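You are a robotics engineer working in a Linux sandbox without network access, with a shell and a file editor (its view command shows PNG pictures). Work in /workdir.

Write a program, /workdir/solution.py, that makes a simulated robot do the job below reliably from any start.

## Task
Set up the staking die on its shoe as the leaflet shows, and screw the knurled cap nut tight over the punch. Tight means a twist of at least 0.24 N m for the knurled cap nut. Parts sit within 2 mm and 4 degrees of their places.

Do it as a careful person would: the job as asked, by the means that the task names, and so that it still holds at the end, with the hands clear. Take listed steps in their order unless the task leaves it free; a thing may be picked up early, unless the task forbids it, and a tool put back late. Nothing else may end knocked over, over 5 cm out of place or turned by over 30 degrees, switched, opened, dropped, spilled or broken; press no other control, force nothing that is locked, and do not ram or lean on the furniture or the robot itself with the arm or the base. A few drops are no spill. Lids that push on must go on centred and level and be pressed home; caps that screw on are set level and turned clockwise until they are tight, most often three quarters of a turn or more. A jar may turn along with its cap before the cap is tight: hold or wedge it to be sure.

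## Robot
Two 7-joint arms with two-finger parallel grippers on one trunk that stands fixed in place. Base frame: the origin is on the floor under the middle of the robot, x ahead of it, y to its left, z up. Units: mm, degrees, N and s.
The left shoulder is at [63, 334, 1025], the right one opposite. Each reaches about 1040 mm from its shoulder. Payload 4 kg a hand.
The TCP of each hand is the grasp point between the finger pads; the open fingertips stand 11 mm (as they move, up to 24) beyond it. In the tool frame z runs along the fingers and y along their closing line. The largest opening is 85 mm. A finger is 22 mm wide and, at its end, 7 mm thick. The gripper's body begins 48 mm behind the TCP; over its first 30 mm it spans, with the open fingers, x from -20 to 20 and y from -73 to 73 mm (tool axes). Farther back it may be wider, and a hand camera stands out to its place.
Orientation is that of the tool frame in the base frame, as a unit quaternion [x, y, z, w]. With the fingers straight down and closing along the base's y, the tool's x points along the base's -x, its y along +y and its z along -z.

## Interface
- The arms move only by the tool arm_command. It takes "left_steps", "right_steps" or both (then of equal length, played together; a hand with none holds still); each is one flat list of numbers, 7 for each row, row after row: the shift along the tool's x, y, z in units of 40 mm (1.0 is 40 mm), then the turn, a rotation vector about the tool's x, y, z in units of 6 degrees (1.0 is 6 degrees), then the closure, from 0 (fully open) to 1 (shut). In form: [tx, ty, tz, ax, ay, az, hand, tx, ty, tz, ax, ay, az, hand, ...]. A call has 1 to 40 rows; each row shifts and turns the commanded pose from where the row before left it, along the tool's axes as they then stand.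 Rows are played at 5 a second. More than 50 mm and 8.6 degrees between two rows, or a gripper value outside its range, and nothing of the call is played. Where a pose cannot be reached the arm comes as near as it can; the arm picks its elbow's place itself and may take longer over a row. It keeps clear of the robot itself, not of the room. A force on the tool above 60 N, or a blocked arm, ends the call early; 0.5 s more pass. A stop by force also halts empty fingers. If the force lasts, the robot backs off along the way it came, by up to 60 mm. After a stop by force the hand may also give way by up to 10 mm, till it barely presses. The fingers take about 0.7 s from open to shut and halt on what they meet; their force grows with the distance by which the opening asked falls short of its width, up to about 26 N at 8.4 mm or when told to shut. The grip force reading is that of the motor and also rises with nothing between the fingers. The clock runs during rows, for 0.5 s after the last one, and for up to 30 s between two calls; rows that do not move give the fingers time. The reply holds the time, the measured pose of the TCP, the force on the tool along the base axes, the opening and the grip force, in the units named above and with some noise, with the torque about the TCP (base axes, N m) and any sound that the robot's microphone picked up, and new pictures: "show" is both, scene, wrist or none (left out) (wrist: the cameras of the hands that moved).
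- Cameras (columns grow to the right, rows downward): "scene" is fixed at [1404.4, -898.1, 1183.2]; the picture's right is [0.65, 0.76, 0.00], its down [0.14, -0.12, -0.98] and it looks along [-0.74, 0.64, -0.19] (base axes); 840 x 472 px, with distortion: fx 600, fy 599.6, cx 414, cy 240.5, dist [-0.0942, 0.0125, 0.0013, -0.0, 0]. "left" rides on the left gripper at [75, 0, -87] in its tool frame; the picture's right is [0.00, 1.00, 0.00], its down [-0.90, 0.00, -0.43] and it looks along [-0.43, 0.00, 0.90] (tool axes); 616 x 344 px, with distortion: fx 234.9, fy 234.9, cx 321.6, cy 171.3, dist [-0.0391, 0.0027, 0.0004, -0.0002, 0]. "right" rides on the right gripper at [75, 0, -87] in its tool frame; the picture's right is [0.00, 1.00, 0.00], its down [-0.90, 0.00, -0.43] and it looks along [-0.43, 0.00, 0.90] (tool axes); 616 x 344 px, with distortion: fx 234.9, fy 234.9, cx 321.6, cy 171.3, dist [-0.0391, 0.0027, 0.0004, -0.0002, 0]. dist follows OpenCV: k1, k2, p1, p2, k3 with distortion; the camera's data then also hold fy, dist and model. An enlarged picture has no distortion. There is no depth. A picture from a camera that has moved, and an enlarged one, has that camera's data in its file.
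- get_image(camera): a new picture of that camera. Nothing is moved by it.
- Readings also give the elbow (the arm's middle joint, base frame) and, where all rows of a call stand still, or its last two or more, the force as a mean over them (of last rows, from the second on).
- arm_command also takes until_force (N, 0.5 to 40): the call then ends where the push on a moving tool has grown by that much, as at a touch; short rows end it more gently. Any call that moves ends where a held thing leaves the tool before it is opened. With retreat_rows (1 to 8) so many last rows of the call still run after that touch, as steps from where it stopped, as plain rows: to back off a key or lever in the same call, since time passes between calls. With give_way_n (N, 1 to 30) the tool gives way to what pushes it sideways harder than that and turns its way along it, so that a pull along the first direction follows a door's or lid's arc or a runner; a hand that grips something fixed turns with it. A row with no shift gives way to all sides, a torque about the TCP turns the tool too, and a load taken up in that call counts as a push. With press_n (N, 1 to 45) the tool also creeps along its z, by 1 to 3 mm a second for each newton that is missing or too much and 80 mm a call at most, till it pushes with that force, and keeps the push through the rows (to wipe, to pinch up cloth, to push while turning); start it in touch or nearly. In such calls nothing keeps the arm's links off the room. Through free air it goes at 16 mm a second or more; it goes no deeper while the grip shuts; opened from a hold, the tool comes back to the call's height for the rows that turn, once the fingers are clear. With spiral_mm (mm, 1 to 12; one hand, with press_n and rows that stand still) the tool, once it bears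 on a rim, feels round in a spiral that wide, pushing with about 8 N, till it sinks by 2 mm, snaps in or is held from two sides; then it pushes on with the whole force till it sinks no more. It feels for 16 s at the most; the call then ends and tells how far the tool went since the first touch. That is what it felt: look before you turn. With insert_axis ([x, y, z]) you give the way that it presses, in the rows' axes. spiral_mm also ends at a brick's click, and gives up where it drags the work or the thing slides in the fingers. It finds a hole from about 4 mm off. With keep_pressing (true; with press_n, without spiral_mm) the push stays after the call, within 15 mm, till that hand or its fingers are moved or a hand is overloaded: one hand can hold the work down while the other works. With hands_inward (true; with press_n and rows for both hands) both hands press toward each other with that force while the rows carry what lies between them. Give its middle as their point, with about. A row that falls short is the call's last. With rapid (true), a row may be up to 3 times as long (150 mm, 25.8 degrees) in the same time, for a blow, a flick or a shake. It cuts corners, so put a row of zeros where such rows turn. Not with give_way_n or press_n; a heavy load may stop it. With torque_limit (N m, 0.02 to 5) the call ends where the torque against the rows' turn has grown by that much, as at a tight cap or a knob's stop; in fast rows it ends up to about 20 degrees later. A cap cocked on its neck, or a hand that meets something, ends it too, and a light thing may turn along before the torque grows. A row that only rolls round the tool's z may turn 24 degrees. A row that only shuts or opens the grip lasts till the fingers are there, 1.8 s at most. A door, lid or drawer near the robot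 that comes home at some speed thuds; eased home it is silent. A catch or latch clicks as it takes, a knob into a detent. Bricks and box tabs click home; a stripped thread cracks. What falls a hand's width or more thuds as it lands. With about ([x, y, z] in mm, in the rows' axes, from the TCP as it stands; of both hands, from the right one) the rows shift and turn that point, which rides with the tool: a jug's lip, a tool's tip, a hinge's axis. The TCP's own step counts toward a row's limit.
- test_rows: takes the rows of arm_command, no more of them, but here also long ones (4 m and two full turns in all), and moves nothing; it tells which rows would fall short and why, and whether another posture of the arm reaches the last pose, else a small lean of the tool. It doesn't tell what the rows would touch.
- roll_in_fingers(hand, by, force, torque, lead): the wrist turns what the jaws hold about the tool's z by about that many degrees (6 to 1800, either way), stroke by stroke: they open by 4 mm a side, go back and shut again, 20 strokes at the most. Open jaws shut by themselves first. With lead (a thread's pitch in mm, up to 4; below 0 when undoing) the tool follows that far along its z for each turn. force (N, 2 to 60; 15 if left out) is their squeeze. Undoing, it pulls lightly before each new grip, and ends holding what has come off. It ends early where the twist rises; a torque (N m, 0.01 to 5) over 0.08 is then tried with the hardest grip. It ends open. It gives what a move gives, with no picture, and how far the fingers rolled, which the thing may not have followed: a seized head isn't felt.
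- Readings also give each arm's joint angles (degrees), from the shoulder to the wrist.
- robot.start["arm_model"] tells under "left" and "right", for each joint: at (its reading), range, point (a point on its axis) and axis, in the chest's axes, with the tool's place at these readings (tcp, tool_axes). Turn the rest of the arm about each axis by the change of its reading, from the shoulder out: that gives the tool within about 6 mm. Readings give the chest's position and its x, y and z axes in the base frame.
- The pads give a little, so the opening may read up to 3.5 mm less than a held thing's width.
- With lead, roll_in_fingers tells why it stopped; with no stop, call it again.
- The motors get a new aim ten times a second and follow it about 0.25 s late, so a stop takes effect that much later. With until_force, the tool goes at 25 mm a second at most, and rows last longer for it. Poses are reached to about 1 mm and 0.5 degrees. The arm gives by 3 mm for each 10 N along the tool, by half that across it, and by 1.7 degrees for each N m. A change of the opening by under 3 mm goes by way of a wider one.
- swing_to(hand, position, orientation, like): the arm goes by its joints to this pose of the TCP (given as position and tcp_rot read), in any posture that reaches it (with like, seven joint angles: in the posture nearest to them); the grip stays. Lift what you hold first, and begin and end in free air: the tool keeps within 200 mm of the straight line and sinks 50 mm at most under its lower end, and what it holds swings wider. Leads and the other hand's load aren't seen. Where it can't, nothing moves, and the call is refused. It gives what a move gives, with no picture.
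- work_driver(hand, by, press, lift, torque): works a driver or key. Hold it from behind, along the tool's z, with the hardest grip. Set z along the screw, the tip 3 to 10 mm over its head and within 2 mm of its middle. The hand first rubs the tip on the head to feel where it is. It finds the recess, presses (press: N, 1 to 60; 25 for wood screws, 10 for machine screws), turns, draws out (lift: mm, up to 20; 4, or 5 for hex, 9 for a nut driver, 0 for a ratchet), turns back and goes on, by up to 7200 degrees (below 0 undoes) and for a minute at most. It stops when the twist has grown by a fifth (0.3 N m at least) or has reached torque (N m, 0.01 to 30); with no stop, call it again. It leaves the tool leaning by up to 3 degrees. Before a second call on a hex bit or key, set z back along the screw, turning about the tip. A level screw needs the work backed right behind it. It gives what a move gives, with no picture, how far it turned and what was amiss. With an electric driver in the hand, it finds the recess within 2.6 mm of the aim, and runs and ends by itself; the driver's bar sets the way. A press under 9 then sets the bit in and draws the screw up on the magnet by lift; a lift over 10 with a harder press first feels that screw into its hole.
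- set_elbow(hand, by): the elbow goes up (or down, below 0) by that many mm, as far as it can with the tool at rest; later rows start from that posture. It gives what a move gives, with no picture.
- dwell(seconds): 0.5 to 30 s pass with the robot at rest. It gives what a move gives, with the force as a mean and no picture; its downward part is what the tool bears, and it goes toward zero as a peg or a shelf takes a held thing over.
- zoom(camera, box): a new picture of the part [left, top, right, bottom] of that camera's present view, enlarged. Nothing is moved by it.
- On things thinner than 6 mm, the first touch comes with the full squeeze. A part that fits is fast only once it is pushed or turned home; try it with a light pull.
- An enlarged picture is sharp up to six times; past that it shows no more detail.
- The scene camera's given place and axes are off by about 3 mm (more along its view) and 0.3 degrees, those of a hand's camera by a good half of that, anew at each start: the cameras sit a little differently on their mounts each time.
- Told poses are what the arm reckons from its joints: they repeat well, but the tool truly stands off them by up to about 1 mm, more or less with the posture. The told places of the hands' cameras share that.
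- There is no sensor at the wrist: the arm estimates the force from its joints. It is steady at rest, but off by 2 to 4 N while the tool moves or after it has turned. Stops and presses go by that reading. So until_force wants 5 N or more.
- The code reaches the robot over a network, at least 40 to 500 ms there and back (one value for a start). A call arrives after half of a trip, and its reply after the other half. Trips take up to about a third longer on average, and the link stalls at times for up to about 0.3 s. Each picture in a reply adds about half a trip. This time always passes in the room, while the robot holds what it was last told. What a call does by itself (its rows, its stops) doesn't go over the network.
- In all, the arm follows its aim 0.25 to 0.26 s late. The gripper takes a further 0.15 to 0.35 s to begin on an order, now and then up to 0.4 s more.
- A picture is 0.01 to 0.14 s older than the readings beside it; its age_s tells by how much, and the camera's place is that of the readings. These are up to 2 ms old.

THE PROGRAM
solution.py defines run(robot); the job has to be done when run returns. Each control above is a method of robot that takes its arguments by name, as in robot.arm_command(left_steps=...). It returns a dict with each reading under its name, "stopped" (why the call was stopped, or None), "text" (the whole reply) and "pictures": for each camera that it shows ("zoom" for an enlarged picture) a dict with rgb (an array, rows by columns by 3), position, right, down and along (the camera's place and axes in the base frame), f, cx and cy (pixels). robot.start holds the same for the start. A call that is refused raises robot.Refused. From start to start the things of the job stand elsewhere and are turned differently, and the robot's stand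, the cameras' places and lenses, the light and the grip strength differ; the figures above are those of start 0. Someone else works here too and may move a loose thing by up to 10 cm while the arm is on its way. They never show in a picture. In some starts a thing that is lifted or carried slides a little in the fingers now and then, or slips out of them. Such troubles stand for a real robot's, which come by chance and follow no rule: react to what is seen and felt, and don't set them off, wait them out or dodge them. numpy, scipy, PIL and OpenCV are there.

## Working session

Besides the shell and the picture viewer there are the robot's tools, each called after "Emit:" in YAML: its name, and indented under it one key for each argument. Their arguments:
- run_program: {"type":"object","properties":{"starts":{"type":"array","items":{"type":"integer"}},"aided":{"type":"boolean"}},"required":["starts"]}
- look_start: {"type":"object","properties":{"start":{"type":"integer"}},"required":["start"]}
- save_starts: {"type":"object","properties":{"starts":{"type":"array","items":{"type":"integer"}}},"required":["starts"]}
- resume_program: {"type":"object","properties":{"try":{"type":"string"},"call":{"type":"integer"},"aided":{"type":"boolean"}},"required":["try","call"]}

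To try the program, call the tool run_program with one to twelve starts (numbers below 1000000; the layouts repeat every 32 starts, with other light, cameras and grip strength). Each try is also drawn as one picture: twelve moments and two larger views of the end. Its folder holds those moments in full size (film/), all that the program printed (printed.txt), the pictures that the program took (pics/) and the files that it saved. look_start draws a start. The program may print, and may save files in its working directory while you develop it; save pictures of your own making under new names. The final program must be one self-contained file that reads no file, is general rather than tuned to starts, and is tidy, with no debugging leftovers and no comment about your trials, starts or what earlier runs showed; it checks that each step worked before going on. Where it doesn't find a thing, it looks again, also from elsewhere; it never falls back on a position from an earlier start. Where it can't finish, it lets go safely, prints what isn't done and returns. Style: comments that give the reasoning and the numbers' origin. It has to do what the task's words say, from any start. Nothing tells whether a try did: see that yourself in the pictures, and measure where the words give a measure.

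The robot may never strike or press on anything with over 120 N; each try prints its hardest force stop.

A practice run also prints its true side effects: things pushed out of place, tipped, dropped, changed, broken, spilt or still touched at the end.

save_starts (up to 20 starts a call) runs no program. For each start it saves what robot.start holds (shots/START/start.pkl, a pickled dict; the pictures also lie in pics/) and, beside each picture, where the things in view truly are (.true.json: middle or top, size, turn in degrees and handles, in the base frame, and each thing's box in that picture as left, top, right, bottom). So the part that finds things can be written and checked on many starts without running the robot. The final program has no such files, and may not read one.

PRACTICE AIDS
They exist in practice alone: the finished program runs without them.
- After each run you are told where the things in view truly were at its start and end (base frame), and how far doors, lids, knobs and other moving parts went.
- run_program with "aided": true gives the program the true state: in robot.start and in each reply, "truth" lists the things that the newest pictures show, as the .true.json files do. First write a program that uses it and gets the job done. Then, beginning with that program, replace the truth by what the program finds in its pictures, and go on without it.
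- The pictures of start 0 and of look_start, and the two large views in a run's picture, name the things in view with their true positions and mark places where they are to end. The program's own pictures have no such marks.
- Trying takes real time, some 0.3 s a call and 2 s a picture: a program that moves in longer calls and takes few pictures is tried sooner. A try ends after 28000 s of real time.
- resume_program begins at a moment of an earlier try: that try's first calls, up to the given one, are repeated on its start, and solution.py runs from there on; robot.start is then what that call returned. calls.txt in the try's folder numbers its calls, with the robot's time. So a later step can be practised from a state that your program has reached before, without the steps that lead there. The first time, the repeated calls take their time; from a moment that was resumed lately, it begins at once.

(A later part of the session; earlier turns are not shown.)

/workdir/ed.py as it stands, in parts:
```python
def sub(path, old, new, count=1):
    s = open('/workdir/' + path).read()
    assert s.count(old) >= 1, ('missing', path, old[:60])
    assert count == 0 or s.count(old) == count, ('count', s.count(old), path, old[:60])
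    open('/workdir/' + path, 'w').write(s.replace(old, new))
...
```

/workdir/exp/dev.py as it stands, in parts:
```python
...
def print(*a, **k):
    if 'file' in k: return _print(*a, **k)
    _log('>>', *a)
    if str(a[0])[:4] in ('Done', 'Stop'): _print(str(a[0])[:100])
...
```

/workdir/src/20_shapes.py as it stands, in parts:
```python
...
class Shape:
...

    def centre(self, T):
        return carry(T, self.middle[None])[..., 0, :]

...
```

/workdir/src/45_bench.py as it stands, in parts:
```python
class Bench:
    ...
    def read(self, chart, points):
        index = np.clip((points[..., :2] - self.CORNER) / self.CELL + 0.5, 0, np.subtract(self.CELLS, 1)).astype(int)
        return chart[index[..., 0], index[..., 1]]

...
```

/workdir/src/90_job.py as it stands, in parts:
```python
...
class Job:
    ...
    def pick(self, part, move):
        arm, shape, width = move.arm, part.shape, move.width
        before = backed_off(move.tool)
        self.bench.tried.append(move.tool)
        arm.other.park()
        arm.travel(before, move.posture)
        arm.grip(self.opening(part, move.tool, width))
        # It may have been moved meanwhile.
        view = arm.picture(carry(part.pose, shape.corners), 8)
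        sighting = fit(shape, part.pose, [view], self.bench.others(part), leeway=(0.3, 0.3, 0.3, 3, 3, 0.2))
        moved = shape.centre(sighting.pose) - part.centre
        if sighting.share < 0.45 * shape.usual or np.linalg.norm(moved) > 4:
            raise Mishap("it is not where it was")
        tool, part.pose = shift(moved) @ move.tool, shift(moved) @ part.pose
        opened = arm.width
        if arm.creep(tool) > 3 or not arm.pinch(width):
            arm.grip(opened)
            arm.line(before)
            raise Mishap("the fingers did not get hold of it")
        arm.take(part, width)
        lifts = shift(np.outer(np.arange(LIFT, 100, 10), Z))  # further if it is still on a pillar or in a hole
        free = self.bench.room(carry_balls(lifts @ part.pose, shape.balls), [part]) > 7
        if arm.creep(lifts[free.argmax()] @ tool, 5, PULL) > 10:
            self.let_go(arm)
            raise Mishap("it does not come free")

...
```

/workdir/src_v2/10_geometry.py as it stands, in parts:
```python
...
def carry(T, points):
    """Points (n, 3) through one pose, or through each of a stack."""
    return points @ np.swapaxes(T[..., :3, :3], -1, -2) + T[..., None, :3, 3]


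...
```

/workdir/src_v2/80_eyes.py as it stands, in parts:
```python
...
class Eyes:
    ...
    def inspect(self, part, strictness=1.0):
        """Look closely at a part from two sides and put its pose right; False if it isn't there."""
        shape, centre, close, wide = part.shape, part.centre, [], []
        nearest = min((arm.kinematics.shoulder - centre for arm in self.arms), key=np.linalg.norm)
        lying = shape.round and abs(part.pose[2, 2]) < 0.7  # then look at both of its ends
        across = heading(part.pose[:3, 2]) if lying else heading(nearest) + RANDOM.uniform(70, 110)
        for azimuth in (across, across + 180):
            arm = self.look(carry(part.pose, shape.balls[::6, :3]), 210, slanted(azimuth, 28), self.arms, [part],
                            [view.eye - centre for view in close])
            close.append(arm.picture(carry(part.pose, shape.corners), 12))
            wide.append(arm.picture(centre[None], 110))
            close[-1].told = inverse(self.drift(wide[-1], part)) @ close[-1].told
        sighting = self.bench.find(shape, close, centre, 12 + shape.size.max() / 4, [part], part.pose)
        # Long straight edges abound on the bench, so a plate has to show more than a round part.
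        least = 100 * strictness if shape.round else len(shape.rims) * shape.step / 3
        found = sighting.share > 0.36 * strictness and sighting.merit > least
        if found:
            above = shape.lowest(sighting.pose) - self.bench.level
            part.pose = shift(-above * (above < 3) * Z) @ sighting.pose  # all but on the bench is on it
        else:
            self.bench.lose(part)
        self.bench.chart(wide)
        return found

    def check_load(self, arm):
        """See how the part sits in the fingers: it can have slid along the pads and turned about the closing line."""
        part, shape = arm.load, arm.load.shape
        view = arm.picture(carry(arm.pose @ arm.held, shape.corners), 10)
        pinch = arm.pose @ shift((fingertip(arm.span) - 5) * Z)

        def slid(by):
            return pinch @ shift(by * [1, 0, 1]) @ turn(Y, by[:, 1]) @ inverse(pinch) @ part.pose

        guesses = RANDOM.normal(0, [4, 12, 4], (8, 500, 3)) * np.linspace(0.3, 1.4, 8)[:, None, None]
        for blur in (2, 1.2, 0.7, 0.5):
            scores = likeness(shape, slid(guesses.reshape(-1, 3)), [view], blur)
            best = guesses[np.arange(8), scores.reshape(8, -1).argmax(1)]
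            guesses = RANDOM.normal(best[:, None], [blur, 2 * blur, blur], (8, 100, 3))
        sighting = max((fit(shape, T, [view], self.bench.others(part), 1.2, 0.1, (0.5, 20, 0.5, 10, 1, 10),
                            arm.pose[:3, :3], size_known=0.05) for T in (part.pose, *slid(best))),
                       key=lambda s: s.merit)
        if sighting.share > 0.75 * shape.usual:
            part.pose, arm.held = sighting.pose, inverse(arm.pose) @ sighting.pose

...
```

```bash
cd /workdir && cat src/30_pictures.py src/40_search.py src/45_bench.py
```

```text
# ---------------------------------------------------------------------------
# Pictures, and fitting a shape's edges to theirs
# ---------------------------------------------------------------------------

def told_pose(picture):
    axes = np.column_stack([picture["right"], picture["down"], picture["along"]])
    return pose(Rotation.from_matrix(axes).as_matrix(), picture["position"])


class Mount:
    """How a camera truly sits, seen from its told pose."""

    def __init__(self):
        self.error = np.eye(4)


class View:
    """An enlarged (so undistorted) picture: its edges to a fraction of a pixel, and its classes of colour."""

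    def __init__(self, picture, mount, covers=np.zeros((0, 4))):
        self.rgb, self.f = picture["rgb"], picture["f"]
        self.centre = np.array([picture["cx"], picture["cy"]])
        self.size = np.array(self.rgb.shape[1::-1])
        self.told, self.mount = told_pose(picture), mount
        self.covers = covers  # the fingers, as balls
        smooth = cv2.GaussianBlur(self.rgb.astype(np.float32), (0, 0), 0.9)
        self.find_edges(smooth)
        self.class_colours(smooth)

    def find_edges(self, smooth):
        gy, gx = np.gradient(smooth, axis=(0, 1))
        xx, xy, yy = (gx * gx).sum(2), (gx * gy).sum(2), (gy * gy).sum(2)
        slope = np.sqrt((xx + yy + np.hypot(xx - yy, 2 * xy)) / 2)
        grain = max(np.quantile(slope, 0.35), 0.3)  # most of any picture is flat
        v, u = np.nonzero(slope > 2.7 * grain)
        way = np.arctan2(2 * xy[v, u], xx[v, u] - yy[v, u]) / 2
        normal, here = np.column_stack([np.cos(way), np.sin(way)]), slope[v, u]
        back, on = (ndimage.map_coordinates(slope, [v + s * normal[:, 1], u + s * normal[:, 0]], order=1, cval=1e9)
                    for s in (-1, 1))
        crest = (here > back) & (here >= on)
        offset = (on - back)[crest] / (4 * here - 2 * back - 2 * on)[crest]
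        self.normals = normal[crest]
        self.edgels = np.column_stack([u, v])[crest] + offset[:, None] * self.normals
        self.strengths = 1 - 2.2 * grain / here[crest]
        self.strong = np.flatnonzero(self.strengths > 0.55)

    def class_colours(self, smooth):
        """The bench's hue lies near 147 degrees, the collars' near 3, the nest's near 18 and the brass's near 45."""
        hue, saturation, value = cv2.split(cv2.cvtColor(smooth, cv2.COLOR_RGB2HSV))
        hue, vivid = (hue + 20) % 360 - 20, saturation * value / (value + 15)  # noise tints the darkest pixels
        classes = {"green": (hue > 95) & (hue < 180) & (vivid > 0.14), "red": (hue < 12) & (vivid > 0.3),
                   "orange": (hue < 32) & (vivid > 0.3), "brass": (hue <= 95) & (vivid > 0.27),
                   "other": vivid > 0.35, "bleached": value > 240, "grey": value > 90}
        self.tints = np.select(list(classes.values()), [TINTS.index(name) for name in classes]).astype(np.uint8)

    @cached_property
    def gaps(self):
        """For eight directions, every pixel's distance (in quarter pixels) from a strong edge that runs that way."""
        blank = np.ones((8, *self.size[::-1]), np.uint8)
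        u, v = np.round(self.edgels[self.strong]).astype(int).T
        way = np.floor(heading(self.normals[self.strong]) / 22.5).astype(int) + 4
        blank[way % 8, v, u] = blank[(way + 1) % 8, v, u] = 0
        return np.array([4 * np.minimum(cv2.distanceTransform(b, cv2.DIST_L2, 3), 63.75) for b in blank], np.uint8)

    @property
    def camera(self):
        return self.told @ self.mount.error

    @property
    def eye(self):
        return self.camera[:3, 3]

    def project(self, points):
        local = (points - self.eye) @ self.camera[:3, :3]
        return self.centre + self.f * local[..., :2] / np.maximum(local[..., 2:], 1)

    def rays(self, pixels):
        flat = (pixels - self.centre) / self.f
        return np.concatenate([flat, np.ones_like(flat[..., :1])], -1) @ self.camera[:3, :3].T

    def inside(self, pixels):
        return np.all((pixels > 2) & (pixels < self.size - 3), -1)

    def tints_at(self, points):
        """The class of colour in which each point shows, and whether it is in the picture at all."""
        pixels = self.project(points)
        index = np.clip(pixels + 0.5, 0, self.size - 1).astype(int)
        return self.tints[index[..., 1], index[..., 0]], self.inside(pixels)

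    def frames(self, centres, radius):
        """Which balls of this radius reach into the picture."""
        depth = (centres - self.eye) @ self.camera[:3, 2]
        beyond = (np.abs(self.project(centres) - self.size / 2) - self.size / 2).max(-1)
        return (depth > 30) & (beyond * depth < radius * self.f)

    def sees(self, points, others=()):
        """Which points are in the picture, hidden neither by the fingers nor by the other things."""
        balls = self.covers[:, :3] - self.eye
        along = unit(points - self.eye) @ balls.T
        touched = (along ** 2 > (balls ** 2).sum(1) - self.covers[:, 3] ** 2) & (along > 0)
        covered = (touched & (along < np.linalg.norm(points - self.eye, axis=1)[:, None])).any(1)
        seen = self.inside(self.project(points)) & ~covered
        for thing in others:
            seen[seen] = ~thing.hides(points[seen], self.eye)
        return seen

    def edges_of(self, shape, T, others=()):
        edges = shape.edges(carry(inverse(T), self.eye[None])[0])
        return edges[self.sees(carry(T, edges[:, :3]), others)]

    def explained(self, thing, within):
        """Which edgels lie within so many mm of a thing's edges."""
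        reach = (within + thing.shape.step / 2) * self.f / np.linalg.norm(thing.centre - self.eye)
        pixels = self.project(carry(thing.pose, self.edges_of(thing.shape, thing.pose)[:, :3]))
        return cKDTree(pixels).query(self.edgels, distance_upper_bound=reach)[0] < reach

    def likeness(self, shape, T, blur):
        """For many poses at once: how much of the shape's sketch lies within `blur` mm of an edge, and in view."""
        centres = shape.centre(T)
        sketch = shape.sketch(((self.eye - centres)[:, None] @ T[:, :3, :3])[:, 0])
        local = (inverse(self.camera) @ T).astype(np.float32)
        (x, y, z), (dx, dy, dz) = (np.moveaxis(local[:, :3, :3] @ np.swapaxes(part, 1, 2), 1, 0)
                                   for part in (sketch[..., :3], sketch[..., 3:]))
        z = np.maximum(z + local[:, 2, 3:], 1)
        x, y = (x + local[:, 0, 3:]) / z, (y + local[:, 1, 3:]) / z
        way = (np.arctan2(dy - y * dz, dx - x * dz) * (8 / np.pi) + 8.5).astype(int) % 8
        u, v = ((a * self.f + float(c + 0.5)).astype(int) for a, c in zip((x, y), self.centre))
        inside = (u > 2) & (v > 2) & (u < self.size[0] - 3) & (v < self.size[1] - 3)
        gap = self.gaps[way, v * inside, u * inside] / (4 * np.maximum(float(blur * self.f) / z, 1.2))
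        tints, shown = self.tints_at(carry(T, shape.filling))
        colour = ((shape.suits(tints, T) * shown).sum(1) + 0.5) / (shown.sum(1) + 1)
        return (np.maximum(1 - gap ** 2 / 4, 0) ** 2 * inside).mean(1) * colour, inside.mean(1)

    def match(self, edges, T, step, reach):
        """Pair each edgel within reach (mm) with the nearest model edge that runs its way.

        Metal shows only some of its edges at a time. Going from the picture to
        the model, the missing ones pull at nothing. Gives, for each pair, the
        model point, the gap in mm, the direction in space that closes it, and
        the mm of edge that the pair stands for.
        """
        points = carry(T, edges[:, :3])
        pixels = self.project(points)
        along = unit(self.project(points + 0.1 * edges[:, 3:6] @ T[:3, :3].T) - pixels)
        across = along[:, ::-1] * [-1, 1]
        scale = self.f / np.maximum((points - self.eye) @ self.camera[:3, 2], 1)
        far = np.median(scale) * (reach + step)
        near = np.flatnonzero(np.all((self.edgels > pixels.min(0) - far) & (self.edgels < pixels.max(0) + far), 1))
        tree = cKDTree(pixels)
        near = near[tree.query(self.edgels[near], distance_upper_bound=1.5 * far)[1] < len(pixels)]
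        _, index = tree.query(self.edgels[near], 6)
        gap = (self.edgels[near, None] - pixels[index]) / scale[index, None]
        off, slid = (gap * across[index]).sum(2), np.abs((gap * along[index]).sum(2))
        askew = np.abs((self.normals[near, None] * along[index]).sum(2))
        cost = np.where((askew < 0.42) & (slid < 0.75 * step + 0.3 * reach), np.abs(off) + 0.2 * slid, np.inf)
        good = np.flatnonzero(cost.min(1) < reach + 0.1 * step)
        best = cost[good].argmin(1)
        index, off, askew = index[good, best], off[good, best], askew[good, best]
        n = across[index]
        way = np.column_stack([n, -(n * (pixels[index] - self.centre)).sum(1) / self.f]) @ self.camera[:3, :3].T
        weight = self.strengths[near[good]] * (1 - (askew / 0.45) ** 2) / scale[index]
        return index, off, way, weight

    def bears_out(self, shape, T, edges, others):
        """For each of these edges of the shape, from 0 to 1: how well it shows, on a thing of the right colour."""
        blur = max(0.3, np.linalg.norm(shape.centre(T) - self.eye) / self.f)
        index, off, _, weight = self.match(edges, T, shape.step, 2.5 * blur)
        borne = np.bincount(index, weight * np.exp(-0.5 * (off / blur) ** 2), len(edges)) / (0.7 * shape.step)
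        filling = carry(T, shape.filling)
        colour = np.append(shape.suits(self.tints_at(filling)[0], T)[self.sees(filling, others)], 0.8).mean()
        return colour * np.minimum(ndimage.uniform_filter1d(borne, 3), 1)


# share: of the shape's edges, how much shows. merit: mm of edge explained, less a little for each one missing.
Sighting = namedtuple("Sighting", "pose share merit")
LEVEL = (0.05, 0.05, 20, 20, 20, 20)  # leeway of a thing that stands flat


def fit(shape, T, views, others=(), within=2.0, slack=0.3, leeway=(20,) * 6, axes=np.eye(3), mounts=(),
        size_known=0.4):
    """Refine a pose that is right to about `within` mm, and with it the given camera mounts.

    `leeway` is how far the pose may be off: in degrees about and in mm along
    the given axes. Each view gets a shift of its own: `slack` mm across it,
    and along it as much as makes the shape look `size_known` mm larger or
    smaller, so that depth comes from where the views cross.
    """
    def weights(frame, spreads):
        return frame @ np.diag(np.asarray(spreads, float) ** -2) @ frame.T

    ranges = [np.linalg.norm(shape.centre(T) - view.eye) for view in views]
    # A hand's camera is told to about 1.7 mm and 0.17 degrees.
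    prior = block_diag(weights(axes, leeway[:3]), weights(axes, leeway[3:]),
                       *[weights(pointing(shape.centre(T) - view.eye)[:3, :3],
                                 (slack, slack, slack + size_known * far / shape.size.max()))
                         for view, far in zip(views, ranges)],
                       *[weights(np.eye(6), [0.17] * 3 + [1.7] * 3) for _ in mounts])
    total, first_mount = np.zeros(len(prior)), 6 + 3 * len(views)
    shifts = total[6:first_mount].reshape(-1, 3)
    for level, width in enumerate(np.geomspace(within, 0.12, 6)):
        if level in (0, 3):
            edges = [view.edges_of(shape, T, others) for view in views]
            useful = [i for i in range(len(views)) if len(edges[i]) >= 12]
        for _ in range(3):
            middle = shape.centre(T)
            H, g = prior.copy(), -prior @ total
            for i in useful:
                view, own = views[i], np.r_[0:6, 6 + 3 * i:9 + 3 * i]
                blur = max(width, 0.7 * ranges[i] / view.f)
                index, off, way, weight = view.match(edges[i], shift(shifts[i]) @ T, shape.step, 2.5 * blur)
                points = carry(T, edges[i][index, :3])
                J = np.hstack([np.radians(np.cross(points - middle, way)), way, way])
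                if view.mount in mounts:
                    own = np.r_[own, first_mount + 6 * mounts.index(view.mount) + np.arange(6)]
                    back = -view.camera[:3, :3]
                    J = np.hstack([J, np.radians(np.cross(points - view.eye, way)) @ back, way @ back])
                weight = weight * np.exp(-0.5 * (off / blur) ** 2) / (0.1 + 4 * blur ** 2)
                H[np.ix_(own, own)] += J.T @ (J * weight[:, None])
                g[own] += J.T @ (weight * off)
            step = np.linalg.solve(H, g)
            total += step
            T = shift(middle + step[3:6]) @ turn(step[:3]) @ shift(-middle) @ T
            for mount, by in zip(mounts, step[first_mount:].reshape(-1, 6)):
                mount.error = mount.error @ shift(by[3:]) @ turn(by[:3])
    borne = np.concatenate([[]] + [views[i].bears_out(shape, shift(shifts[i]) @ T, edges[i], others) for i in useful])
    return Sighting(T, borne.sum() / (len(borne) + 0.15 * len(shape.rims)), shape.step * (borne - 0.15).sum())


# ---------------------------------------------------------------------------
# Finding things
# ---------------------------------------------------------------------------

def likeness(shape, T, views, blur):
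    """Share of the shape's edges that the views bear out, for many poses; one that is barely in view gets less."""
    found, shown = np.zeros(len(T)), np.full(len(T), 0.4)
    centres = shape.centre(T)
    for view in views:
        framed = view.frames(centres, shape.size.max() / 3)
        if framed.any():
            here = view.likeness(shape, T[framed], blur)
            found[framed] += here[0]
            shown[framed] += here[1]
    return found / shown


def guess_from_edges(shape, clues, floor, count):
    """Poses that lay a random edge of the shape on a random clue (a line of sight and the plane of its edge).

    That leaves the way it rests and its height to chance: flat on the bench
    for half of them, the others propped up on something.
    """
    eye, ray, plane = np.split(clues[RANDOM.integers(len(clues), size=count)], 3, 1)
    propped = shape.loose * RANDOM.choice([0, 1, 3], count, p=[0.5, 0.35, 0.15])
    T = turn(RANDOM.normal(0, 9, (count, 3)), propped) @ shape.rests[RANDOM.integers(len(shape.rests), size=count)]
    edge = shape.sketch(T[:, 2, :3])[np.arange(count), RANDOM.integers(shape.sketches.shape[1], size=count)]
    along = (T[:, :3, :3] @ edge[:, 3:, None])[..., 0]
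    slant = -plane[:, 2] * along[:, 2] / (np.hypot(*plane[:, :2].T) * np.hypot(*along[:, :2].T) + 1e-9)
    aside = RANDOM.choice([-1, 1], count) * np.degrees(np.arccos(np.clip(slant, -1, 1)))
    T = turn(Z, heading(plane) - heading(along) + aside) @ T
    point = (T[:, :3, :3] @ edge[:, :3, None])[..., 0]
    height = RANDOM.normal(floor, 0.5 if shape.loose else 6, count) + propped ** 1.5 * RANDOM.uniform(0, 16, count)
    height += point[:, 2] - shape.lowest(T)
    T[:, :3, 3] = eye + ray * ((height - eye[:, 2]) / ray[:, 2])[:, None] - point
    return T


def jiggle(shape, T, by):
    """Random poses near these, moved by about `by` mm at the shape's ends; what stands fixed stays level."""
    centres = shape.centre(T)
    step = RANDOM.normal(0, by, (len(T), 6)) * (RANDOM.random((len(T), 6)) < 0.6)
    step *= 1 if shape.loose else [0, 0, 1, 1, 1, 0.5]
    return shift(centres + step[:, 3:]) @ turn(step[:, :3], np.degrees(2.5 / shape.size.max())) @ shift(-centres) @ T


def turned_over(shape, T):
    """Guesses round a pose that are turned over or end for end: such poses look much alike."""
    flips = turn(np.vstack([np.zeros(3), np.eye(3)]) if shape.loose else np.array([0 * Z, Z]), 180)
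    if shape.round:
        flips = np.concatenate([flips, turn(turn(Z, np.arange(0, 360, 30))[:, :3, 0], 90)])
    poses = T @ shift(shape.middle) @ flips @ shift(-shape.middle)
    return jiggle(shape, poses[RANDOM.integers(len(poses), size=2000)], 3.0)


def alike(shape, T, other):
    """Which poses are much the same as the other one."""
    near = np.linalg.norm(shape.centre(T) - shape.centre(other), axis=-1) < 0.2 * shape.size.max()
    return near & (angle(T[..., :3, 2], other[:3, 2]) < 25) & (shape.loose | (T[..., :3, 0] @ other[:3, 0] > 0))


def climb(shape, T, views):
    """Let the likeliest guesses settle on the edges, ever fewer of them ever more finely; gives the distinct best."""
    blurs = np.geomspace(1.5 + shape.size.max() / 60, 0.7 + shape.size.max() / 300, 8)
    score = likeness(shape, T, views, blurs[0])
    for blur, count in zip(blurs, (500, 250, 120, 60, 30, 16, 10, 8)):
        order, kept = np.argsort(-score), []
        while count <= 60 and len(order) and len(kept) < count:
            kept.append(order[0])
            order = order[~alike(shape, T[order], T[order[0]])]
        T = T[kept or order[:count]]
        for _ in range(1 if count > 120 else 3):
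            brood = np.repeat(T, 6 if count > 60 else 20, 0)
            brood = np.concatenate([T[:, None], jiggle(shape, brood, 0.7 * blur).reshape(len(T), -1, 4, 4)], 1)
            score = likeness(shape, brood.reshape(-1, 4, 4), views, blur).reshape(len(T), -1)
            T, score = brood[np.arange(len(T)), score.argmax(1)], score.max(1)
    order = np.argsort(-score)
    return T[order], score[order]


def bench_height(views):
    """The height at which the views agree best on where the bench's green ends."""
    def discord(z):
        points = grid(np.arange(200, 1000, 7), np.arange(-450, 450, 7), [z])
        tints, shown = np.array([view.tints_at(points) for view in views]).transpose(1, 0, 2)
        green, shown = (shown * (tints == GREEN)).sum(0, dtype=float), shown.sum(0, dtype=float)
        return ((green * (shown - green)).sum() + 50) / ((green * (shown - 1)).sum() + 1)
    return min(min(np.arange(560, 960, 20), key=discord) + np.arange(-14, 15, 2), key=discord)


def clues_in(view, floor, things):
    """Eye, line of sight and plane of each strong edge near the bench's green that none of the things explains."""
    green = cv2.erode((view.tints == GREEN).astype(np.uint8), np.ones((5, 5)))
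    away = cv2.distanceTransform(1 - green, cv2.DIST_L2, 3) * (view.eye[2] - floor) / view.f
    near = ((away < 120) | (view.size[0] * (view.eye[2] - floor) / view.f < 300)).astype(np.uint8)
    claimed = np.zeros(len(view.edgels), bool)
    for thing in things:
        if thing.shape is LEAFLET:  # its drawings would pass for parts
            outline = cv2.convexHull(view.project(carry(thing.pose, LEAFLET.corners)).astype(np.int32))
            cv2.polylines(cv2.fillConvexPoly(near, outline, 0), [outline], True, 0, 12)
        elif view.frames(thing.centre, thing.shape.size.max() / 2):
            claimed |= view.explained(thing, 1.2)
    at, normals = view.edgels[view.strong], view.normals[view.strong]
    rays, ahead = view.rays(at), view.rays(at + normals[:, ::-1] * [-1, 1])
    keep = (near[tuple(at.astype(int).T[::-1])] > 0) & ~claimed[view.strong] & (rays[:, 2] < -0.1)
    return np.hstack([0 * rays + view.eye, rays, unit(np.cross(rays, ahead))])[keep]


class Bench:
    """What is known of the bench and of all that stands on it."""

    CELL, CORNER, CELLS = 4, np.array([60, -600]), (290, 320)  # a map of all that the hands can reach

    def __init__(self, level):
        self.level, self.things = level, []
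        self.cells = grid(*map(np.arange, self.CELLS)) * self.CELL + self.CORNER
        self.bare, self.strange = np.zeros((2, len(self.cells)), bool)
        self.inland = np.zeros(self.CELLS)  # mm from the bench's edge
        self.clutter = []  # (height, map of distances) of things that have no model
        self.lost_at = {}  # by shape: where a missing part was seen last
        self.walls = []  # (normal, offset)
        self.tried = []  # grasps so far: a part that is still there after one is better taken another way

    def others(self, *skip):
        return [thing for thing in self.things if thing not in skip]

    def lose(self, thing):
        self.things.remove(thing)
        self.lost_at.setdefault(thing.shape, thing.centre)

    def read(self, chart, points):
        index = np.clip((points[..., :2] - self.CORNER) / self.CELL + 0.5, 0, np.subtract(self.CELLS, 1)).astype(int)
        return chart[index[..., 0], index[..., 1]]

    def room(self, balls, skip=()):
        """For sets of balls (..., n, 4): how far each set stays from everything, up to 25 mm."""
        flat = balls.reshape(-1, 4)
        points, radii = flat[:, :3], flat[:, 3]
        above = points[:, 2] - self.level
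        gap = np.min([above] + [offset - points @ normal for normal, offset in self.walls], 0)
        for height, distances in self.clutter:
            gap = np.minimum(gap, np.hypot(self.read(distances, points), np.maximum(above - height, 0)))
        gap -= radii
        for thing in self.others(*skip):
            corners = carry(thing.pose, thing.shape.corners)
            near = np.flatnonzero(points[:, 2] - radii < corners[:, 2].max() + 25)
            gap[near] = np.minimum(gap[near], thing.room(flat[near]))
        return np.minimum(gap.reshape(balls.shape[:-1]).min(-1), 25)

    def clearing(self, part):
        """A map of how far the bench is bare round each spot, but for this part."""
        free = ndimage.binary_closing((self.bare & ~self.strange).reshape(self.CELLS), np.ones((2, 2))).ravel()
        for thing in self.others(part):
            free[free] = thing.room(as_balls(as_balls(self.cells[free], self.level + 8))) > 4
        return ndimage.distance_transform_edt(free.reshape(self.CELLS)) * self.CELL

    def chart(self, views):
        """Note where the views show bare bench, and where something that no known thing explains."""
        points = as_balls(self.cells, self.level)
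        bare, strange = np.zeros_like(self.bare), np.zeros_like(self.bare)
        for view in views:
            tints, shown = view.tints_at(points)
            bare |= shown & (tints == GREEN)
        self.bare |= ndimage.binary_opening(bare.reshape(self.CELLS), iterations=3).ravel()
        outline = cv2.convexHull(np.argwhere(self.bare.reshape(self.CELLS))[:, ::-1].astype(np.int32))
        top = cv2.fillConvexPoly(np.zeros(self.CELLS, np.uint8), outline, 1)
        self.inland = ndimage.distance_transform_edt(np.pad(top, 1))[1:-1, 1:-1] * self.CELL
        doubtful = (self.inland.ravel() > 15) & ~bare
        for thing in self.things:
            doubtful[doubtful] = thing.room(as_balls(points[doubtful] + 6 * Z)) > 10
        for view in views:
            self.strange[doubtful] &= ~view.sees(points[doubtful])  # it may have been a part that is known by now
            strange[doubtful] |= view.sees(points[doubtful], self.things)
        self.strange = (self.strange & doubtful) | strange
        blobs, _ = ndimage.label(ndimage.binary_opening(self.strange.reshape(self.CELLS), np.ones((4, 4))))
        areas = np.bincount(blobs.ravel())[blobs] * (blobs > 0) * self.CELL ** 2
        # A small thing is taken for as tall as a collar, one larger than a rack for as tall as the leaflet.
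        self.clutter = [(height, ndimage.distance_transform_edt(areas <= least) * self.CELL)
                        for least, height in ((0, 42), (35000, 270)) if areas.max() > least]

    def find(self, shape, views, near, radius, skip=(), hint=None):
        """The best sighting of a shape within a radius of a point. `skip` are things that may have moved.

        The search is random, so it goes on till a good sighting has stood for two more rounds.
        """
        others = self.others(*skip)

        def possible(T, give):
            filling = as_balls(carry(T, shape.filling[:8]))
            good = np.linalg.norm((shape.centre(T) - near)[:, :2], axis=1) < radius
            good &= shape.lowest(T) > self.level - give - (3 if shape.loose else 25)
            for thing in others:
                good &= thing.shape is not shape or ~alike(shape, T, thing.pose)
                good[good] = thing.room(filling[good].reshape(-1, 4)).reshape(-1, 8).mean(1) > -give
            good[good] = self.room(carry_balls(T[good], shape.balls[::8]), skip) < 20  # nothing floats
            return good

        def refine(T):
            framing = [view for view in views if view.frames(shape.centre(T), shape.size.max() / 3)]
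            return fit(shape, T, framing, others, 1 + shape.step / 2, 0.8, (20,) * 6 if shape.loose else LEVEL)

        clues = np.vstack([clues_in(view, self.level, others) for view in views])
        aside = np.linalg.norm(np.cross(near - clues[:, :3], unit(clues[:, 3:6])), axis=1)
        clues = clues[aside < radius + shape.size.max() / 2]
        best = Sighting(None, 0.0, -1e9) if hint is None else refine(hint)
        sightings, stood = [best], 0
        for _ in range(7 if len(clues) > 10 else 0):
            guesses = guess_from_edges(shape, clues, self.level, min(4000 + 2 * len(clues), 16000))
            if best.share > 0 and stood == 0:
                guesses = turned_over(shape, best.pose)
            guesses = guesses[possible(guesses, 3)]
            if len(guesses):
                poses, scores = climb(shape, guesses, views)
                scores *= possible(poses, 1)
                sightings += map(refine, poses[scores > 0.7 * scores.max()][:4 if shape.loose else 2])
            clearest, before = max(sighting.share for sighting in sightings), best
            best = max((s for s in sightings if s.share >= 0.75 * clearest), key=lambda s: s.merit)
            stood = 0 if best.merit > 1.1 * before.merit + 5 else stood + 1
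            if stood >= 2 and best.share > 0.85 * shape.usual:
                break
        return best
```

```bash
cd /workdir && export OMP_NUM_THREADS=1 && cat ed.py && python3 - <<'E'
from ed import *
sub('src/20_shapes.py','''    def centre(self, T):
        return carry(T, self.middle''','''    def plainness(self, T):
        """How plainly it shows in a pose: against the green that it mirrors, half of its edges are lost."""
        return 1 - self.gloss * (1 - abs(T[2, 2])) / 2

    def centre(self, T):
        return carry(T, self.middle''')
sub('src/80_eyes.py','''        found = sighting.share > 0.36 * strictness and sighting.merit > least
''','''        plainness = shape.plainness(sighting.pose)
        found = sighting.share > 0.36 * strictness * plainness and sighting.merit > least * plainness
''')
sub('src/80_eyes.py','''        if sighting.share > 0.75 * shape.usual:
''','''        if sighting.share > 0.75 * shape.usual * shape.plainness(part.pose):
''')
sub('src/90_job.py','''sighting.share < 0.45 * shape.usual or''','''sighting.share < 0.45 * shape.usual * shape.plainness(part.pose) or''')
E
./build.sh dev q; awk 'length>120' src/*.py; cat exp/dev.py | head -120
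```

```text
def sub(path, old, new, count=1):
    s = open('/workdir/' + path).read()
    assert s.count(old) >= 1, ('missing', path, old[:60])
    assert count == 0 or s.count(old) == count, ('count', s.count(old), path, old[:60])
    open('/workdir/' + path, 'w').write(s.replace(old, new))
def cut(path, start, end, new=''):
    s = open('/workdir/' + path).read()
    a = s.index(start); b = s.index(end, a) if end else len(s)
    open('/workdir/' + path, 'w').write(s[:a] + new + s[b:])
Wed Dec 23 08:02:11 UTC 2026


# ---- development hooks
import time as _t, pickle as _pk, traceback as _tb
from PIL import Image as _Im
np.set_printoptions(precision=1, suppress=True, linewidth=200)
_S = dict(n=0, t=0, truth={}, t0=_t.time())
def _log(*a): print('%4.0f/%4.0f/%3.0f' % (_S['t'], _t.time() - _S['t0'], _t.process_time()), 'c%d' % _S['n'], *a, flush=True, file=_LOG)
_LOG = open('log.txt', 'w') if __name__ != '__main__' or 1 else None
_print = print
def print(*a, **k):
    if 'file' in k: return _print(*a, **k)
    _log('>>', *a)
    if str(a[0])[:4] in ('Done', 'Stop'): _print(str(a[0])[:100])
def _d(sh, T): return 'none' if T is None else f"{sh.centre(T).round(1)} y{heading(T[:3,0] if abs(T[2,2])>.7 else T[:3,2]):.0f} t{angle(T[:3,2],Z):.1f}"
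class _Rob:
    def __init__(s, r): s.r = r; s.start = dict(r.start); s.Refused = r.Refused; s.start['pictures'] = r.start['pictures'] if 'left' in r.start.get('pictures', {}) and 'right' in r.start['pictures'] else {h: r.get_image(camera=h)['pictures'][h] for h in ('left', 'right')}
    def __getattr__(s, n):
        def f(**k):
            _S['n'] += 1
            try: r = getattr(s.r, n)(**k)
            except s.r.Refused as e:
                _S['n'] -= 1; _log('REFUSED', n, str(e)[:30], [a.joints for a in _S['job'].arms if a.side == k.get('hand')], np.array(k.get('like', 0)), np.array(k.get('position', 0))); raise
            _S['t'] = r.get('time_s', _S['t'])
            if r.get('truth'): _S['truth'] = r['truth']
            h = k.get('hand') or ('left' if 'left_steps' in k else 'right')
            if np.linalg.norm(r.get(h + '_force', 0)) > 15 and n != 'zoom': _log('  FORCE', r[h + '_force'])
            if r.get('stopped'): _log('  stop', r['stopped'][:40], r[h + '_position'], r[h + '_force'])
            x = [l for l in r['text'].split('\n') if n != 'zoom' and not any(w in l for w in ['time_s', '_position', 'tcp_rot', '_force:', '_moment', 'grip_width', 'joint angles', '_elbow', 'chest', 'joints allow', 'stops so far', 'stopped', 'mean'])]
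            if x: _log('  says', x)
            return r
        return f
def _draw(tag, sh, T, views, others=()):
    ims = []
    for v in views:
        im = np.ascontiguousarray((255 * (v.rgb / 255.) ** .7).astype('uint8'))
        if T is not None:
            for u, w in v.project(carry(T, v.edges_of(sh, T, others)[::2, :3])).round().astype(int): cv2.circle(im, (int(u), int(w)), 1, (255, 0, 255), -1)
        ims.append(cv2.resize(im, (616, 346)))
    _Im.fromarray(np.hstack(ims)).save('d%03d_%s.jpg' % (_S['n'], tag), quality=85)
def _tru(sh): return [(t['centre'], t['tilt']) for t in _S['truth'] if t['name'] == sh.name]
def _wrap(cls, name, after=None, before=None):
    f = getattr(cls, name)
    def g(*a, **k):
        if before: before(*a, **k)
        r = f(*a, **k)
        if after: after(r, *a, **k)
        return r
    setattr(cls, name, g)
_V, _F, _REC = [], [], []
def _keep(v, *a):
    _V.append(v); del _V[:-4]; v.no = _S['n']
_wrap(Arm, 'zoom', _keep)
_fit = fit
def fit(*a, **k):
    s = _fit(*a, **k); _F.append(s); return s
def _sh(): 
    r = ' '.join('%.2f/%.0f' % (s.share, s.merit) for s in sorted(_F, key=lambda s: -s.merit)[:2]); _F.clear(); return r
def _rec(kind, e, part, views, **more):
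    _REC.append(dict(kind=kind, n=_S['n'], shape=part.shape.name, pose=part.pose, before=_S.get('before'), level=e.bench.level, truth=_tru(part.shape), others=[(t.shape.name, t.pose) for t in e.bench.others(part)],
                     views=[dict(png=cv2.imencode('.png', v.rgb)[1], f=v.f, centre=v.centre, camera=v.camera, covers=v.covers) for v in views], **more))
def _insp(r, e, part, *a):
    _log('inspect', part.shape.name, r, _d(part.shape, part.pose), _sh(), _tru(part.shape)); _draw('insp', part.shape, part.pose, _V[-4::2], e.bench.others(part)); _rec('inspect', e, part, _V[-4::2], found=r)
def _pre(e, part, *a): _F.clear(); _S['before'] = part.pose
_wrap(Eyes, 'inspect', _insp, _pre)
_wrap(Eyes, 'add', lambda r, e, sh, *a, **k: _log('add', sh.name, _d(sh, r and r.pose), _sh()), lambda *a, **k: _F.clear())
_wrap(Eyes, 'calibrate', lambda r, e, *a: _log('calibrated', e.shoe.pose[:3, 3], heading(e.shoe.pose[:3, 0]).round(2), _sh(), [(a.mount.error[:3, 3], 10 * turn_vector(np.eye(4), a.mount.error)) for a in e.arms]))
def _cl0(e, arm, *a): _F.clear(); _S['held'] = arm.held; _S['before'] = arm.pose @ arm.held
def _cl(r, e, arm, *a):
    p = arm.load; A, B = _S['held'], arm.held
    _log('load', 'shift', p.shape.centre(B) - p.shape.centre(A), 'turn', A[:3, :3] @ turn_vector(A, B), _d(p.shape, p.pose), _sh(), _tru(p.shape)); _draw('load', p.shape, p.pose, _V[-1:]); _rec('load', e, p, _V[-1:], tool=arm.pose, span=arm.span)
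_wrap(Eyes, 'check_load', _cl, _cl0)
_wrap(Job, 'plan', lambda r, j, s, *a: (part := s.part) and _log('plan', r[0].arm.side, 'cost %.1f w%.0f lean %.0f th %.0f' % (r[0].cost, r[0].width, angle(r[0].tool[:3, 2], -Z), angle(r[0].tool[:3, 2], -part.pose[:3, 2])), 'STATION ' + _d(part.shape, r[1].pose) if r[1] else ''))
_wrap(Job, 'nudge', None, lambda j, p: _log('NUDGE', p.shape.name))
_wrap(Arm, 'take', lambda r, a, part, *x: _log('took', a.width, 'last look', _sh()))
_wrap(Arm, 'creep', lambda r, a, *x, **k: r > 2.2 and _log('creep short %.1f' % r, a.force))
_wrap(Eyes, 'drift', lambda r, e, *a: len(_F) > _S['nf'] and _log('drift', SHOE.centre(r @ e.shoe.pose) - e.shoe.centre, turn_vector(np.eye(4), r), '%.2f/%.0f' % _F.pop()[1:]), lambda *a: _S.update(nf=len(_F)))
def _ny(w):
    w.arm.robot.zoom(camera=w.arm.side, box=[200, 150, 420, 344]); return [t['yaw'] for t in _S['truth'] if 'nut' in t['name']]
_wrap(Wrench, 'screw_on', lambda r, w: _log('twist %.2f' % r, w.arm.side, [(a - b + 180) % 360 - 180 for a, b in zip(_S['ny'], _ny(w))]), lambda w: _S.update(ny=_ny(w)))
_wrap(Wrench, 'moments', lambda r, w, n: _log('moments', (100 * np.reshape(r, (-1, 3)).mean(1)).round().astype(int)))
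_SH = {s.name: s for s in [SHOE, LEAFLET, PEG_RACK, RIB_RACK, PLATE, NEST, COLLAR, BUSH, NUT, PUNCH]}
def _job(r, j, *a): _S['job'] = j
_wrap(Job, '__init__', _job)
def _snap(*a):
    import gzip
    j = _S['job']; b = {k: v for k, v in j.bench.__dict__.items() if k != 'cells'}
    b['inland'] = b['inland'].astype('float16'); b['clutter'] = [(h, d.astype('float16')) for h, d in b['clutter']]
    T = j.bench.things; b['things'] = [(t.shape.name, t.pose) for t in T]; b['lost_at'] = {s.name: p for s, p in b['lost_at'].items()}
    with gzip.open('snap%03d.gz' % _S['n'], 'wb', 1) as f: _pk.dump((b, T.index(j.eyes.shoe), [T.index(t) for t in j.settled], [(a.mount.error, a.closure, a.joints) for a in j.arms]), f)
_wrap(Eyes, 'locate', None, _snap); _wrap(Job, 'tighten', None, _snap); _wrap(Job, 'plan', None, _snap)
def _restore(j, path):
    import gzip
    b, shoe, settled, arms = _pk.load(gzip.open(path))
    T = b['things'] = [Thing(_SH[n], p) for n, p in b['things']]; b['lost_at'] = {_SH[n]: p for n, p in b['lost_at'].items()}
    j.bench.__dict__.update(b); j.eyes.shoe = T[shoe]; j.settled[:] = [T[i] for i in settled]
    j.bench.inland = j.bench.inland.astype(float); j.bench.clutter = [(h, d.astype(float)) for h, d in j.bench.clutter]
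    for a, (m, c, q) in zip(j.arms, arms): a.mount.error, a.closure = m, c
    return [q for m, c, q in arms]
_ROWS = []
_play = Arm.play
def _pl(a, poses, **k):
    q, T = a.joints, a.pose
    try: return _play(a, poses, **k)
    finally: _ROWS.append((_S['n'], a.side, q, T, np.array(poses), a.joints, a.pose))
Arm.play = _pl
def _resume(path):
    def survey(e, *a): _restore(_S['job'], path)
    Eyes.survey = survey; inst = Job.install
    Job.install = lambda j, step: None if len(j.settled) > [s is step for s in STEPS].index(True) else inst(j, step)
_run = run
def run(robot):
    try: _run(_Rob(robot))
    except Exception as e:
        _log(_tb.format_exc()); _print('CRASH', repr(e))
    finally:
        _log('end'); _pk.dump(_REC, open('rec.pkl', 'wb')); _pk.dump(({k: v for k, v in robot.start.items() if k != 'pictures'}, _ROWS), open('rows.pkl', 'wb'))
```

Emit:
resume_program:
  try: "048_start483"
  call: 235
  aided: true

```text
start 483: the program ran to its end; ended at 1105 s after 375 calls; force stops 0; side effects: none; picture: runs/050_start483/film.png
truly, at the start (base frame, mm): brass anvil bush middle [547.0, 19.0, 752.0], turned 30.0 degrees; orange nest plate middle [631.0, -31.0, 748.0], turned 161.0 degrees; punch plate middle [508.0, 245.0, 757.0], turned -1.0 degrees; black staking punch middle [791.0, -27.0, 747.0], turned -19.0 degrees; red stop collar middle [631.0, 227.0, 760.0], turned 99.0 degrees; red stop collar middle [800.0, 274.0, 754.0], turned -89.0 degrees; knurled cap nut middle [696.0, 171.0, 766.0], turned -43.0 degrees; leaflet middle [633.0, 401.0, 873.0], turned 3.0 degrees
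truly, at the end (base frame, mm): brass anvil bush middle [565.0, 155.0, 760.0], turned 46.0 degrees; orange nest plate middle [565.0, 155.0, 768.0], turned -180.0 degrees; punch plate middle [565.0, 155.0, 814.0], turned 180.0 degrees; red stop collar middle [627.0, 155.0, 780.0], turned 88.0 degrees; red stop collar middle [503.0, 155.0, 780.0], turned -125.0 degrees; knurled cap nut middle [565.0, 155.0, 830.0], turned -57.0 degrees
Done: the die is set up, and the cap nut is home and stands a twist of 0.34 N m.
```

```bash
cd /workdir && grep -E "plate|plan|>>|NUDGE|load" runs/050_start483/log.txt | cut -c1-220 | head -50
```

```text
 489/  13/  5 c9 inspect punch plate False [565.1 154.8 814.9] y-180 t0.1 0.19/96 0.11/-2 [([528.0, 269.0, 754.0], 180)]
 500/  21/  7 c15 add punch plate [528.3 267.9 753.1] y-1 t178.8 0.75/768 0.75/768
 512/  31/  9 c23 inspect punch plate True [528.7 268.6 754.5] y-1 t179.0 0.76/1051 0.76/1051 [([528.0, 269.0, 754.0], 180)]
 512/  33/ 11 c23 plan left cost 13.0 w52 lean 8 th 172 STATION [528.   20.  820.3] y45 t90.0
 543/  61/ 13 c37 load shift [-1.   0.3 -0.1] turn [ 0.  -1.2  0.4] [528.3  19.5 849.3] y45 t91.3 0.29/136 0.27/124 [([529.0, 20.0, 849.0], 90)]
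 563/  85/ 18 c53 inspect punch plate True [531.   22.  820.3] y44 t90.2 0.35/398 0.35/398 [([530.0, 22.0, 820.0], 90)]
 563/  85/ 18 c53 plan left cost 3.2 w52 lean 53 th 38 
 601/ 115/ 21 c67 load shift [0. 0. 0.] turn [0. 0. 0.] [565.8 153.9 854.4] y-180 t0.2 0.37/214 0.37/213 [([566.0, 154.0, 854.0], 1)]
 622/ 133/ 23 c81 inspect punch plate True [565.4 154.8 815. ] y-180 t0.4 0.80/1225 0.80/1225 [([565.0, 155.0, 814.0], 0)]
 632/ 142/ 25 c89 plan right cost 1.5 w18 lean 24 th 60 
 656/ 155/ 26 c97 >> black staking punch: it slipped out of the fingers; looking again
 677/ 174/ 29 c113 plan right cost 2.0 w18 lean 15 th 82 
 705/ 197/ 31 c126 load shift [-0.7 -1.6  2.5] turn [ 0.  -6.3 -0. ] [566.9 157.5 868.2] y-58 t6.6 0.55/110 0.55/110 [([566.0, 157.0, 867.0], 5)]
 708/ 202/ 32 c130 load shift [-0.  -0.2 -0.1] turn [-0.   0.3  0. ] [566.6 154.7 868.1] y-58 t0.5 0.55/110 0.55/109 [([566.0, 154.0, 867.0], 1)]
 729/ 223/ 36 c144 plan right cost 2.2 w18 lean 20 th 22 
 751/ 239/ 37 c154 load shift [-1.7  0.8  1.8] turn [-1.  -1.4  0.4] [564.8 157.  865.9] y-88 t2.1 0.49/93 0.49/93 [([564.0, 157.0, 865.0], 3)]
 771/ 260/ 42 c168 plan left cost 2.2 w18 lean 23 th 30 
 800/ 278/ 43 c179 load shift [-3.  -0.   2.2] turn [ 0.  -6.7 -0. ] [562.6 152.2 867.3] y-133 t6.6 0.45/84 0.45/84 [([562.0, 153.0, 867.0], 6)]
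 803/ 282/ 44 c183 load shift [ 0.2 -0.1 -0.3] turn [ 0.1  0.1 -0. ] [566.8 154.5 868.7] y-133 t0.3 0.46/86 0.46/86 [([566.0, 155.0, 868.0], 1)]
 835/ 314/ 49 c205 plan left cost 0.3 w36 lean 0 th 0 
 854/ 328/ 51 c215 load shift [ 1.4  0.8 -1. ] turn [ 0.1  0.3 -0. ] [566.  155.3 862.2] y92 t0.2 0.39/93 0.39/93 [([565.0, 155.0, 861.0], 1)]
1101/ 553/ 56 c372 >> Done: the die is set up, and the cap nut is home and stands a twist of 0.34 N m.
```

```bash
cd /workdir && awk '/c81 /,/c205 /' runs/050_start483/log.txt | cut -c1-220 | head -60; ls runs/050_start483 | grep -E "d1[2-9]"
```

```text
 622/ 131/ 22 c81 drift [ 0.4  0.5 -0.5] [ 0.1  0.1 -0.2] 0.22/256
 622/ 133/ 23 c81 inspect punch plate True [565.4 154.8 815. ] y-180 t0.4 0.80/1225 0.80/1225 [([565.0, 155.0, 814.0], 0)]
 632/ 142/ 25 c89 inspect black staking punch True [790.6 -28.  747.4] y-109 t84.2 0.60/268 0.59/261 [([791.0, -27.0, 747.0], 84)]
 632/ 142/ 25 c89 plan right cost 1.5 w18 lean 24 th 60 
 654/ 154/ 26 c96 took 18.0 last look 0.34/59
 656/ 155/ 26 c97 >> black staking punch: it slipped out of the fingers; looking again
 668/ 165/ 27 c105 add black staking punch [787.2 -33.9 747.3] y-108 t85.0 0.43/172 0.43/171
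 677/ 174/ 28 c113 inspect black staking punch True [786.9 -34.1 747.4] y-108 t84.1 0.53/228 0.52/219 [([787.0, -34.0, 747.0], 84)]
 677/ 174/ 29 c113 plan right cost 2.0 w18 lean 15 th 82 
 689/ 181/ 29 c119 took 17.2 last look 0.42/90
 705/ 197/ 31 c126 load shift [-0.7 -1.6  2.5] turn [ 0.  -6.3 -0. ] [566.9 157.5 868.2] y-58 t6.6 0.55/110 0.55/110 [([566.0, 157.0, 867.0], 5)]
 705/ 199/ 31 c127 drift [ 1.4 -0.7  0. ] [-0.1 -0.1  0.3] 0.31/431
 708/ 202/ 32 c130 load shift [-0.  -0.2 -0.1] turn [-0.   0.3  0. ] [566.6 154.7 868.1] y-58 t0.5 0.55/110 0.55/109 [([566.0, 154.0, 867.0], 1)]
 708/ 203/ 32 c131 drift [ 1.3 -1.  -0.3] [ 0.3 -0.  -0.1] 0.35/547
 724/ 216/ 33 c140 drift [ 0.6 -0.3  0.6] [-0.   0.1  0.1] 0.44/1071
 729/ 220/ 33 c144 drift [0.7 0.3 0.1] [ 0.1 -0.  -0.1] 0.40/858
 729/ 221/ 34 c144 inspect black staking punch True [566.7 153.4 809.2] y-52 t3.0 0.59/157 0.54/138 [([565.0, 154.0, 807.0], 0)]
 729/ 223/ 36 c144 plan right cost 2.2 w18 lean 20 th 22 
 745/ 232/ 36 c150 took 18.0 last look 0.47/65
 751/ 239/ 37 c154 load shift [-1.7  0.8  1.8] turn [-1.  -1.4  0.4] [564.8 157.  865.9] y-88 t2.1 0.49/93 0.49/93 [([564.0, 157.0, 865.0], 3)]
 751/ 241/ 37 c155 drift [ 0.6 -0.4  0.2] [-0.1 -0.  -0.1] 0.46/1167
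 766/ 252/ 38 c164 drift [ 0.7 -0.8  0.3] [ 0. -0. -0.] 0.45/1083
 771/ 256/ 38 c168 drift [0.7 0.4 0.1] [ 0.2 -0.  -0.1] 0.38/855
 771/ 257/ 39 c168 inspect black staking punch True [564.9 157.8 808.8] y-97 t7.1 0.52/135 0.52/132 [([565.0, 154.0, 807.0], 0)]
 771/ 260/ 42 c168 plan left cost 2.2 w18 lean 23 th 30 
 793/ 272/ 42 c175 took 17.6 last look 0.35/42
 800/ 278/ 43 c179 load shift [-3.  -0.   2.2] turn [ 0.  -6.7 -0. ] [562.6 152.2 867.3] y-133 t6.6 0.45/84 0.45/84 [([562.0, 153.0, 867.0], 6)]
 800/ 280/ 44 c180 drift [ 1.1 -0.  -0.1] [-0.2  0.2 -0.2] 0.47/1121
 803/ 282/ 44 c183 load shift [ 0.2 -0.1 -0.3] turn [ 0.1  0.1 -0. ] [566.8 154.5 868.7] y-133 t0.3 0.46/86 0.46/86 [([566.0, 155.0, 868.0], 1)]
 803/ 284/ 45 c184 drift [0.9 0.2 0.1] [-0.1  0.1 -0.1] 0.45/1072
 819/ 296/ 45 c193 drift [-0.  -0.6 -0.1] [-0.3  0.1  0. ] 0.45/1081
 824/ 301/ 45 c197 drift [ 1.   0.3 -0.4] [-0.3  0.1 -0.1] 0.45/1038
 824/ 302/ 47 c197 inspect black staking punch True [564.9 155.1 808.2] y-129 t0.4 0.60/163 0.60/163 [([565.0, 156.0, 807.0], 0)]
 835/ 313/ 48 c205 inspect knurled cap nut True [696.7 170.4 766.6] y80 t0.5 0.51/258 0.50/250 [([696.0, 171.0, 766.0], 0)]
d126_load.jpg
d130_load.jpg
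d144_insp.jpg
d154_load.jpg
d168_insp.jpg
d179_load.jpg
d183_load.jpg
d197_insp.jpg
```

```bash
cd /workdir && for d in runs/04[0578]_start*; do python3 - "$d" <<'E'
import re,sys
d=sys.argv[1]
L=open(d+'/log.txt').read().split('\n')
for i,l in enumerate(L):
    m=re.search(r'inspect (black staking punch) True \[\s*(\S+)\s+(\S+)\s+(\S+?)\s*\] y\S+ t(\S+) (\S+).*\(\[(\S+), (\S+), (\S+)\], (\d+)\)',l)
    if m and abs(float(m[9])-807)<1.5:
        nxt=L[i+1]
        print(d[5:],[round(float(m[k])-float(m[k+5]),1) for k in (2,3,4)],m[5],m[6],'REDO' if ' plan ' in nxt else '')
E
done
```

```text
040_start429 [0.2, -0.4, 0.4] 0.0 0.71/201 
040_start430 [0.4, 0.4, 0.7] 0.1 0.64/173 
040_start431 [-0.6, -0.8, 0.7] 0.1 0.69/193 
040_start434 [-0.3, -0.2, 0.3] 0.5 0.63/172 
040_start435 [-0.3, 0.0, 0.3] 0.2 0.63/172 
040_start436 [-0.2, -1.3, 0.4] 0.2 0.61/165 
040_start438 [0.0, 0.0, 0.6] 0.2 0.67/185 
040_start439 [0.7, 0.7, 0.4] 0.0 0.61/166 
040_start440 [-1.0, 0.1, 0.9] 0.1 0.64/176 
040_start441 [-0.4, 0.7, 0.9] 0.1 0.67/184 
040_start442 [-0.7, -1.2, 0.8] 0.3 0.60/160 
040_start443 [0.3, 0.2, 0.3] 0.3 0.71/200 
045_start444 [-0.6, -0.9, 0.1] 0.1 0.64/176 
045_start456 [1.3, 0.8, 0.3] 0.2 0.70/196 
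045_start458 [1.0, -0.6, -0.4] 0.2 0.60/161 
045_start459 [-0.2, -0.6, 1.1] 0.1 0.62/168 
045_start461 [-0.4, 0.1, 0.2] 0.2 0.63/171 
045_start463 [-0.5, -0.2, 0.6] 0.2 0.71/200 
045_start469 [0.7, 0.6, 0.0] 0.4 0.65/180 
045_start472 [-0.1, -0.6, 0.1] 0.4 0.62/168 
045_start478 [0.3, -0.7, -0.1] 0.1 0.65/179 
045_start480 [0.6, -1.5, -0.1] 0.3 0.68/186 
045_start484 [0.2, -0.3, 0.8] 0.1 0.63/170 
047_start457 [0.8, 1.3, 0.8] 1.8 0.64/175 
047_start460 [0.1, -1.1, -0.2] 0.2 0.59/159 
047_start462 [-0.1, -0.8, 0.7] 0.1 0.58/155 
047_start464 [-1.0, -0.2, -1.4] 0.2 0.70/193 
047_start465 [0.9, -1.8, -0.2] 0.3 0.58/153 
047_start466 [-1.4, 0.0, 0.4] 0.1 0.64/174 
047_start467 [-0.4, 0.5, 0.5] 0.1 0.67/184 
047_start470 [0.1, -0.5, 0.2] 0.3 0.62/168 
047_start471 [-1.0, -0.2, 0.2] 0.1 0.62/169 
047_start473 [-1.1, 0.0, 0.0] 0.2 0.66/184 
047_start474 [0.1, -0.6, -0.1] 0.3 0.66/182 
047_start475 [-0.6, -0.8, 0.1] 0.4 0.62/166 
048_start476 [0.6, -0.3, 0.3] 0.1 0.61/162 
048_start477 [-0.5, -1.3, -0.6] 0.1 0.67/187 
048_start479 [0.2, 0.8, 0.4] 0.2 0.53/137 
048_start481 [-1.2, -0.4, 0.1] 0.2 0.66/180 
048_start482 [0.2, 0.1, 0.6] 0.1 0.70/194 
048_start485 [0.6, -0.1, -0.3] 0.0 0.61/165 
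048_start486 [-0.6, -0.6, 1.0] 0.0 0.64/175 
048_start487 [-1.2, -2.1, 1.4] 0.1 0.64/175 
048_start493 [-0.3, 0.3, 1.0] 0.2 0.68/190 
048_start494 [-0.5, -1.0, -0.1] 0.4 0.61/163 
048_start500 [0.3, 0.2, 0.8] 0.1 0.66/183 
```

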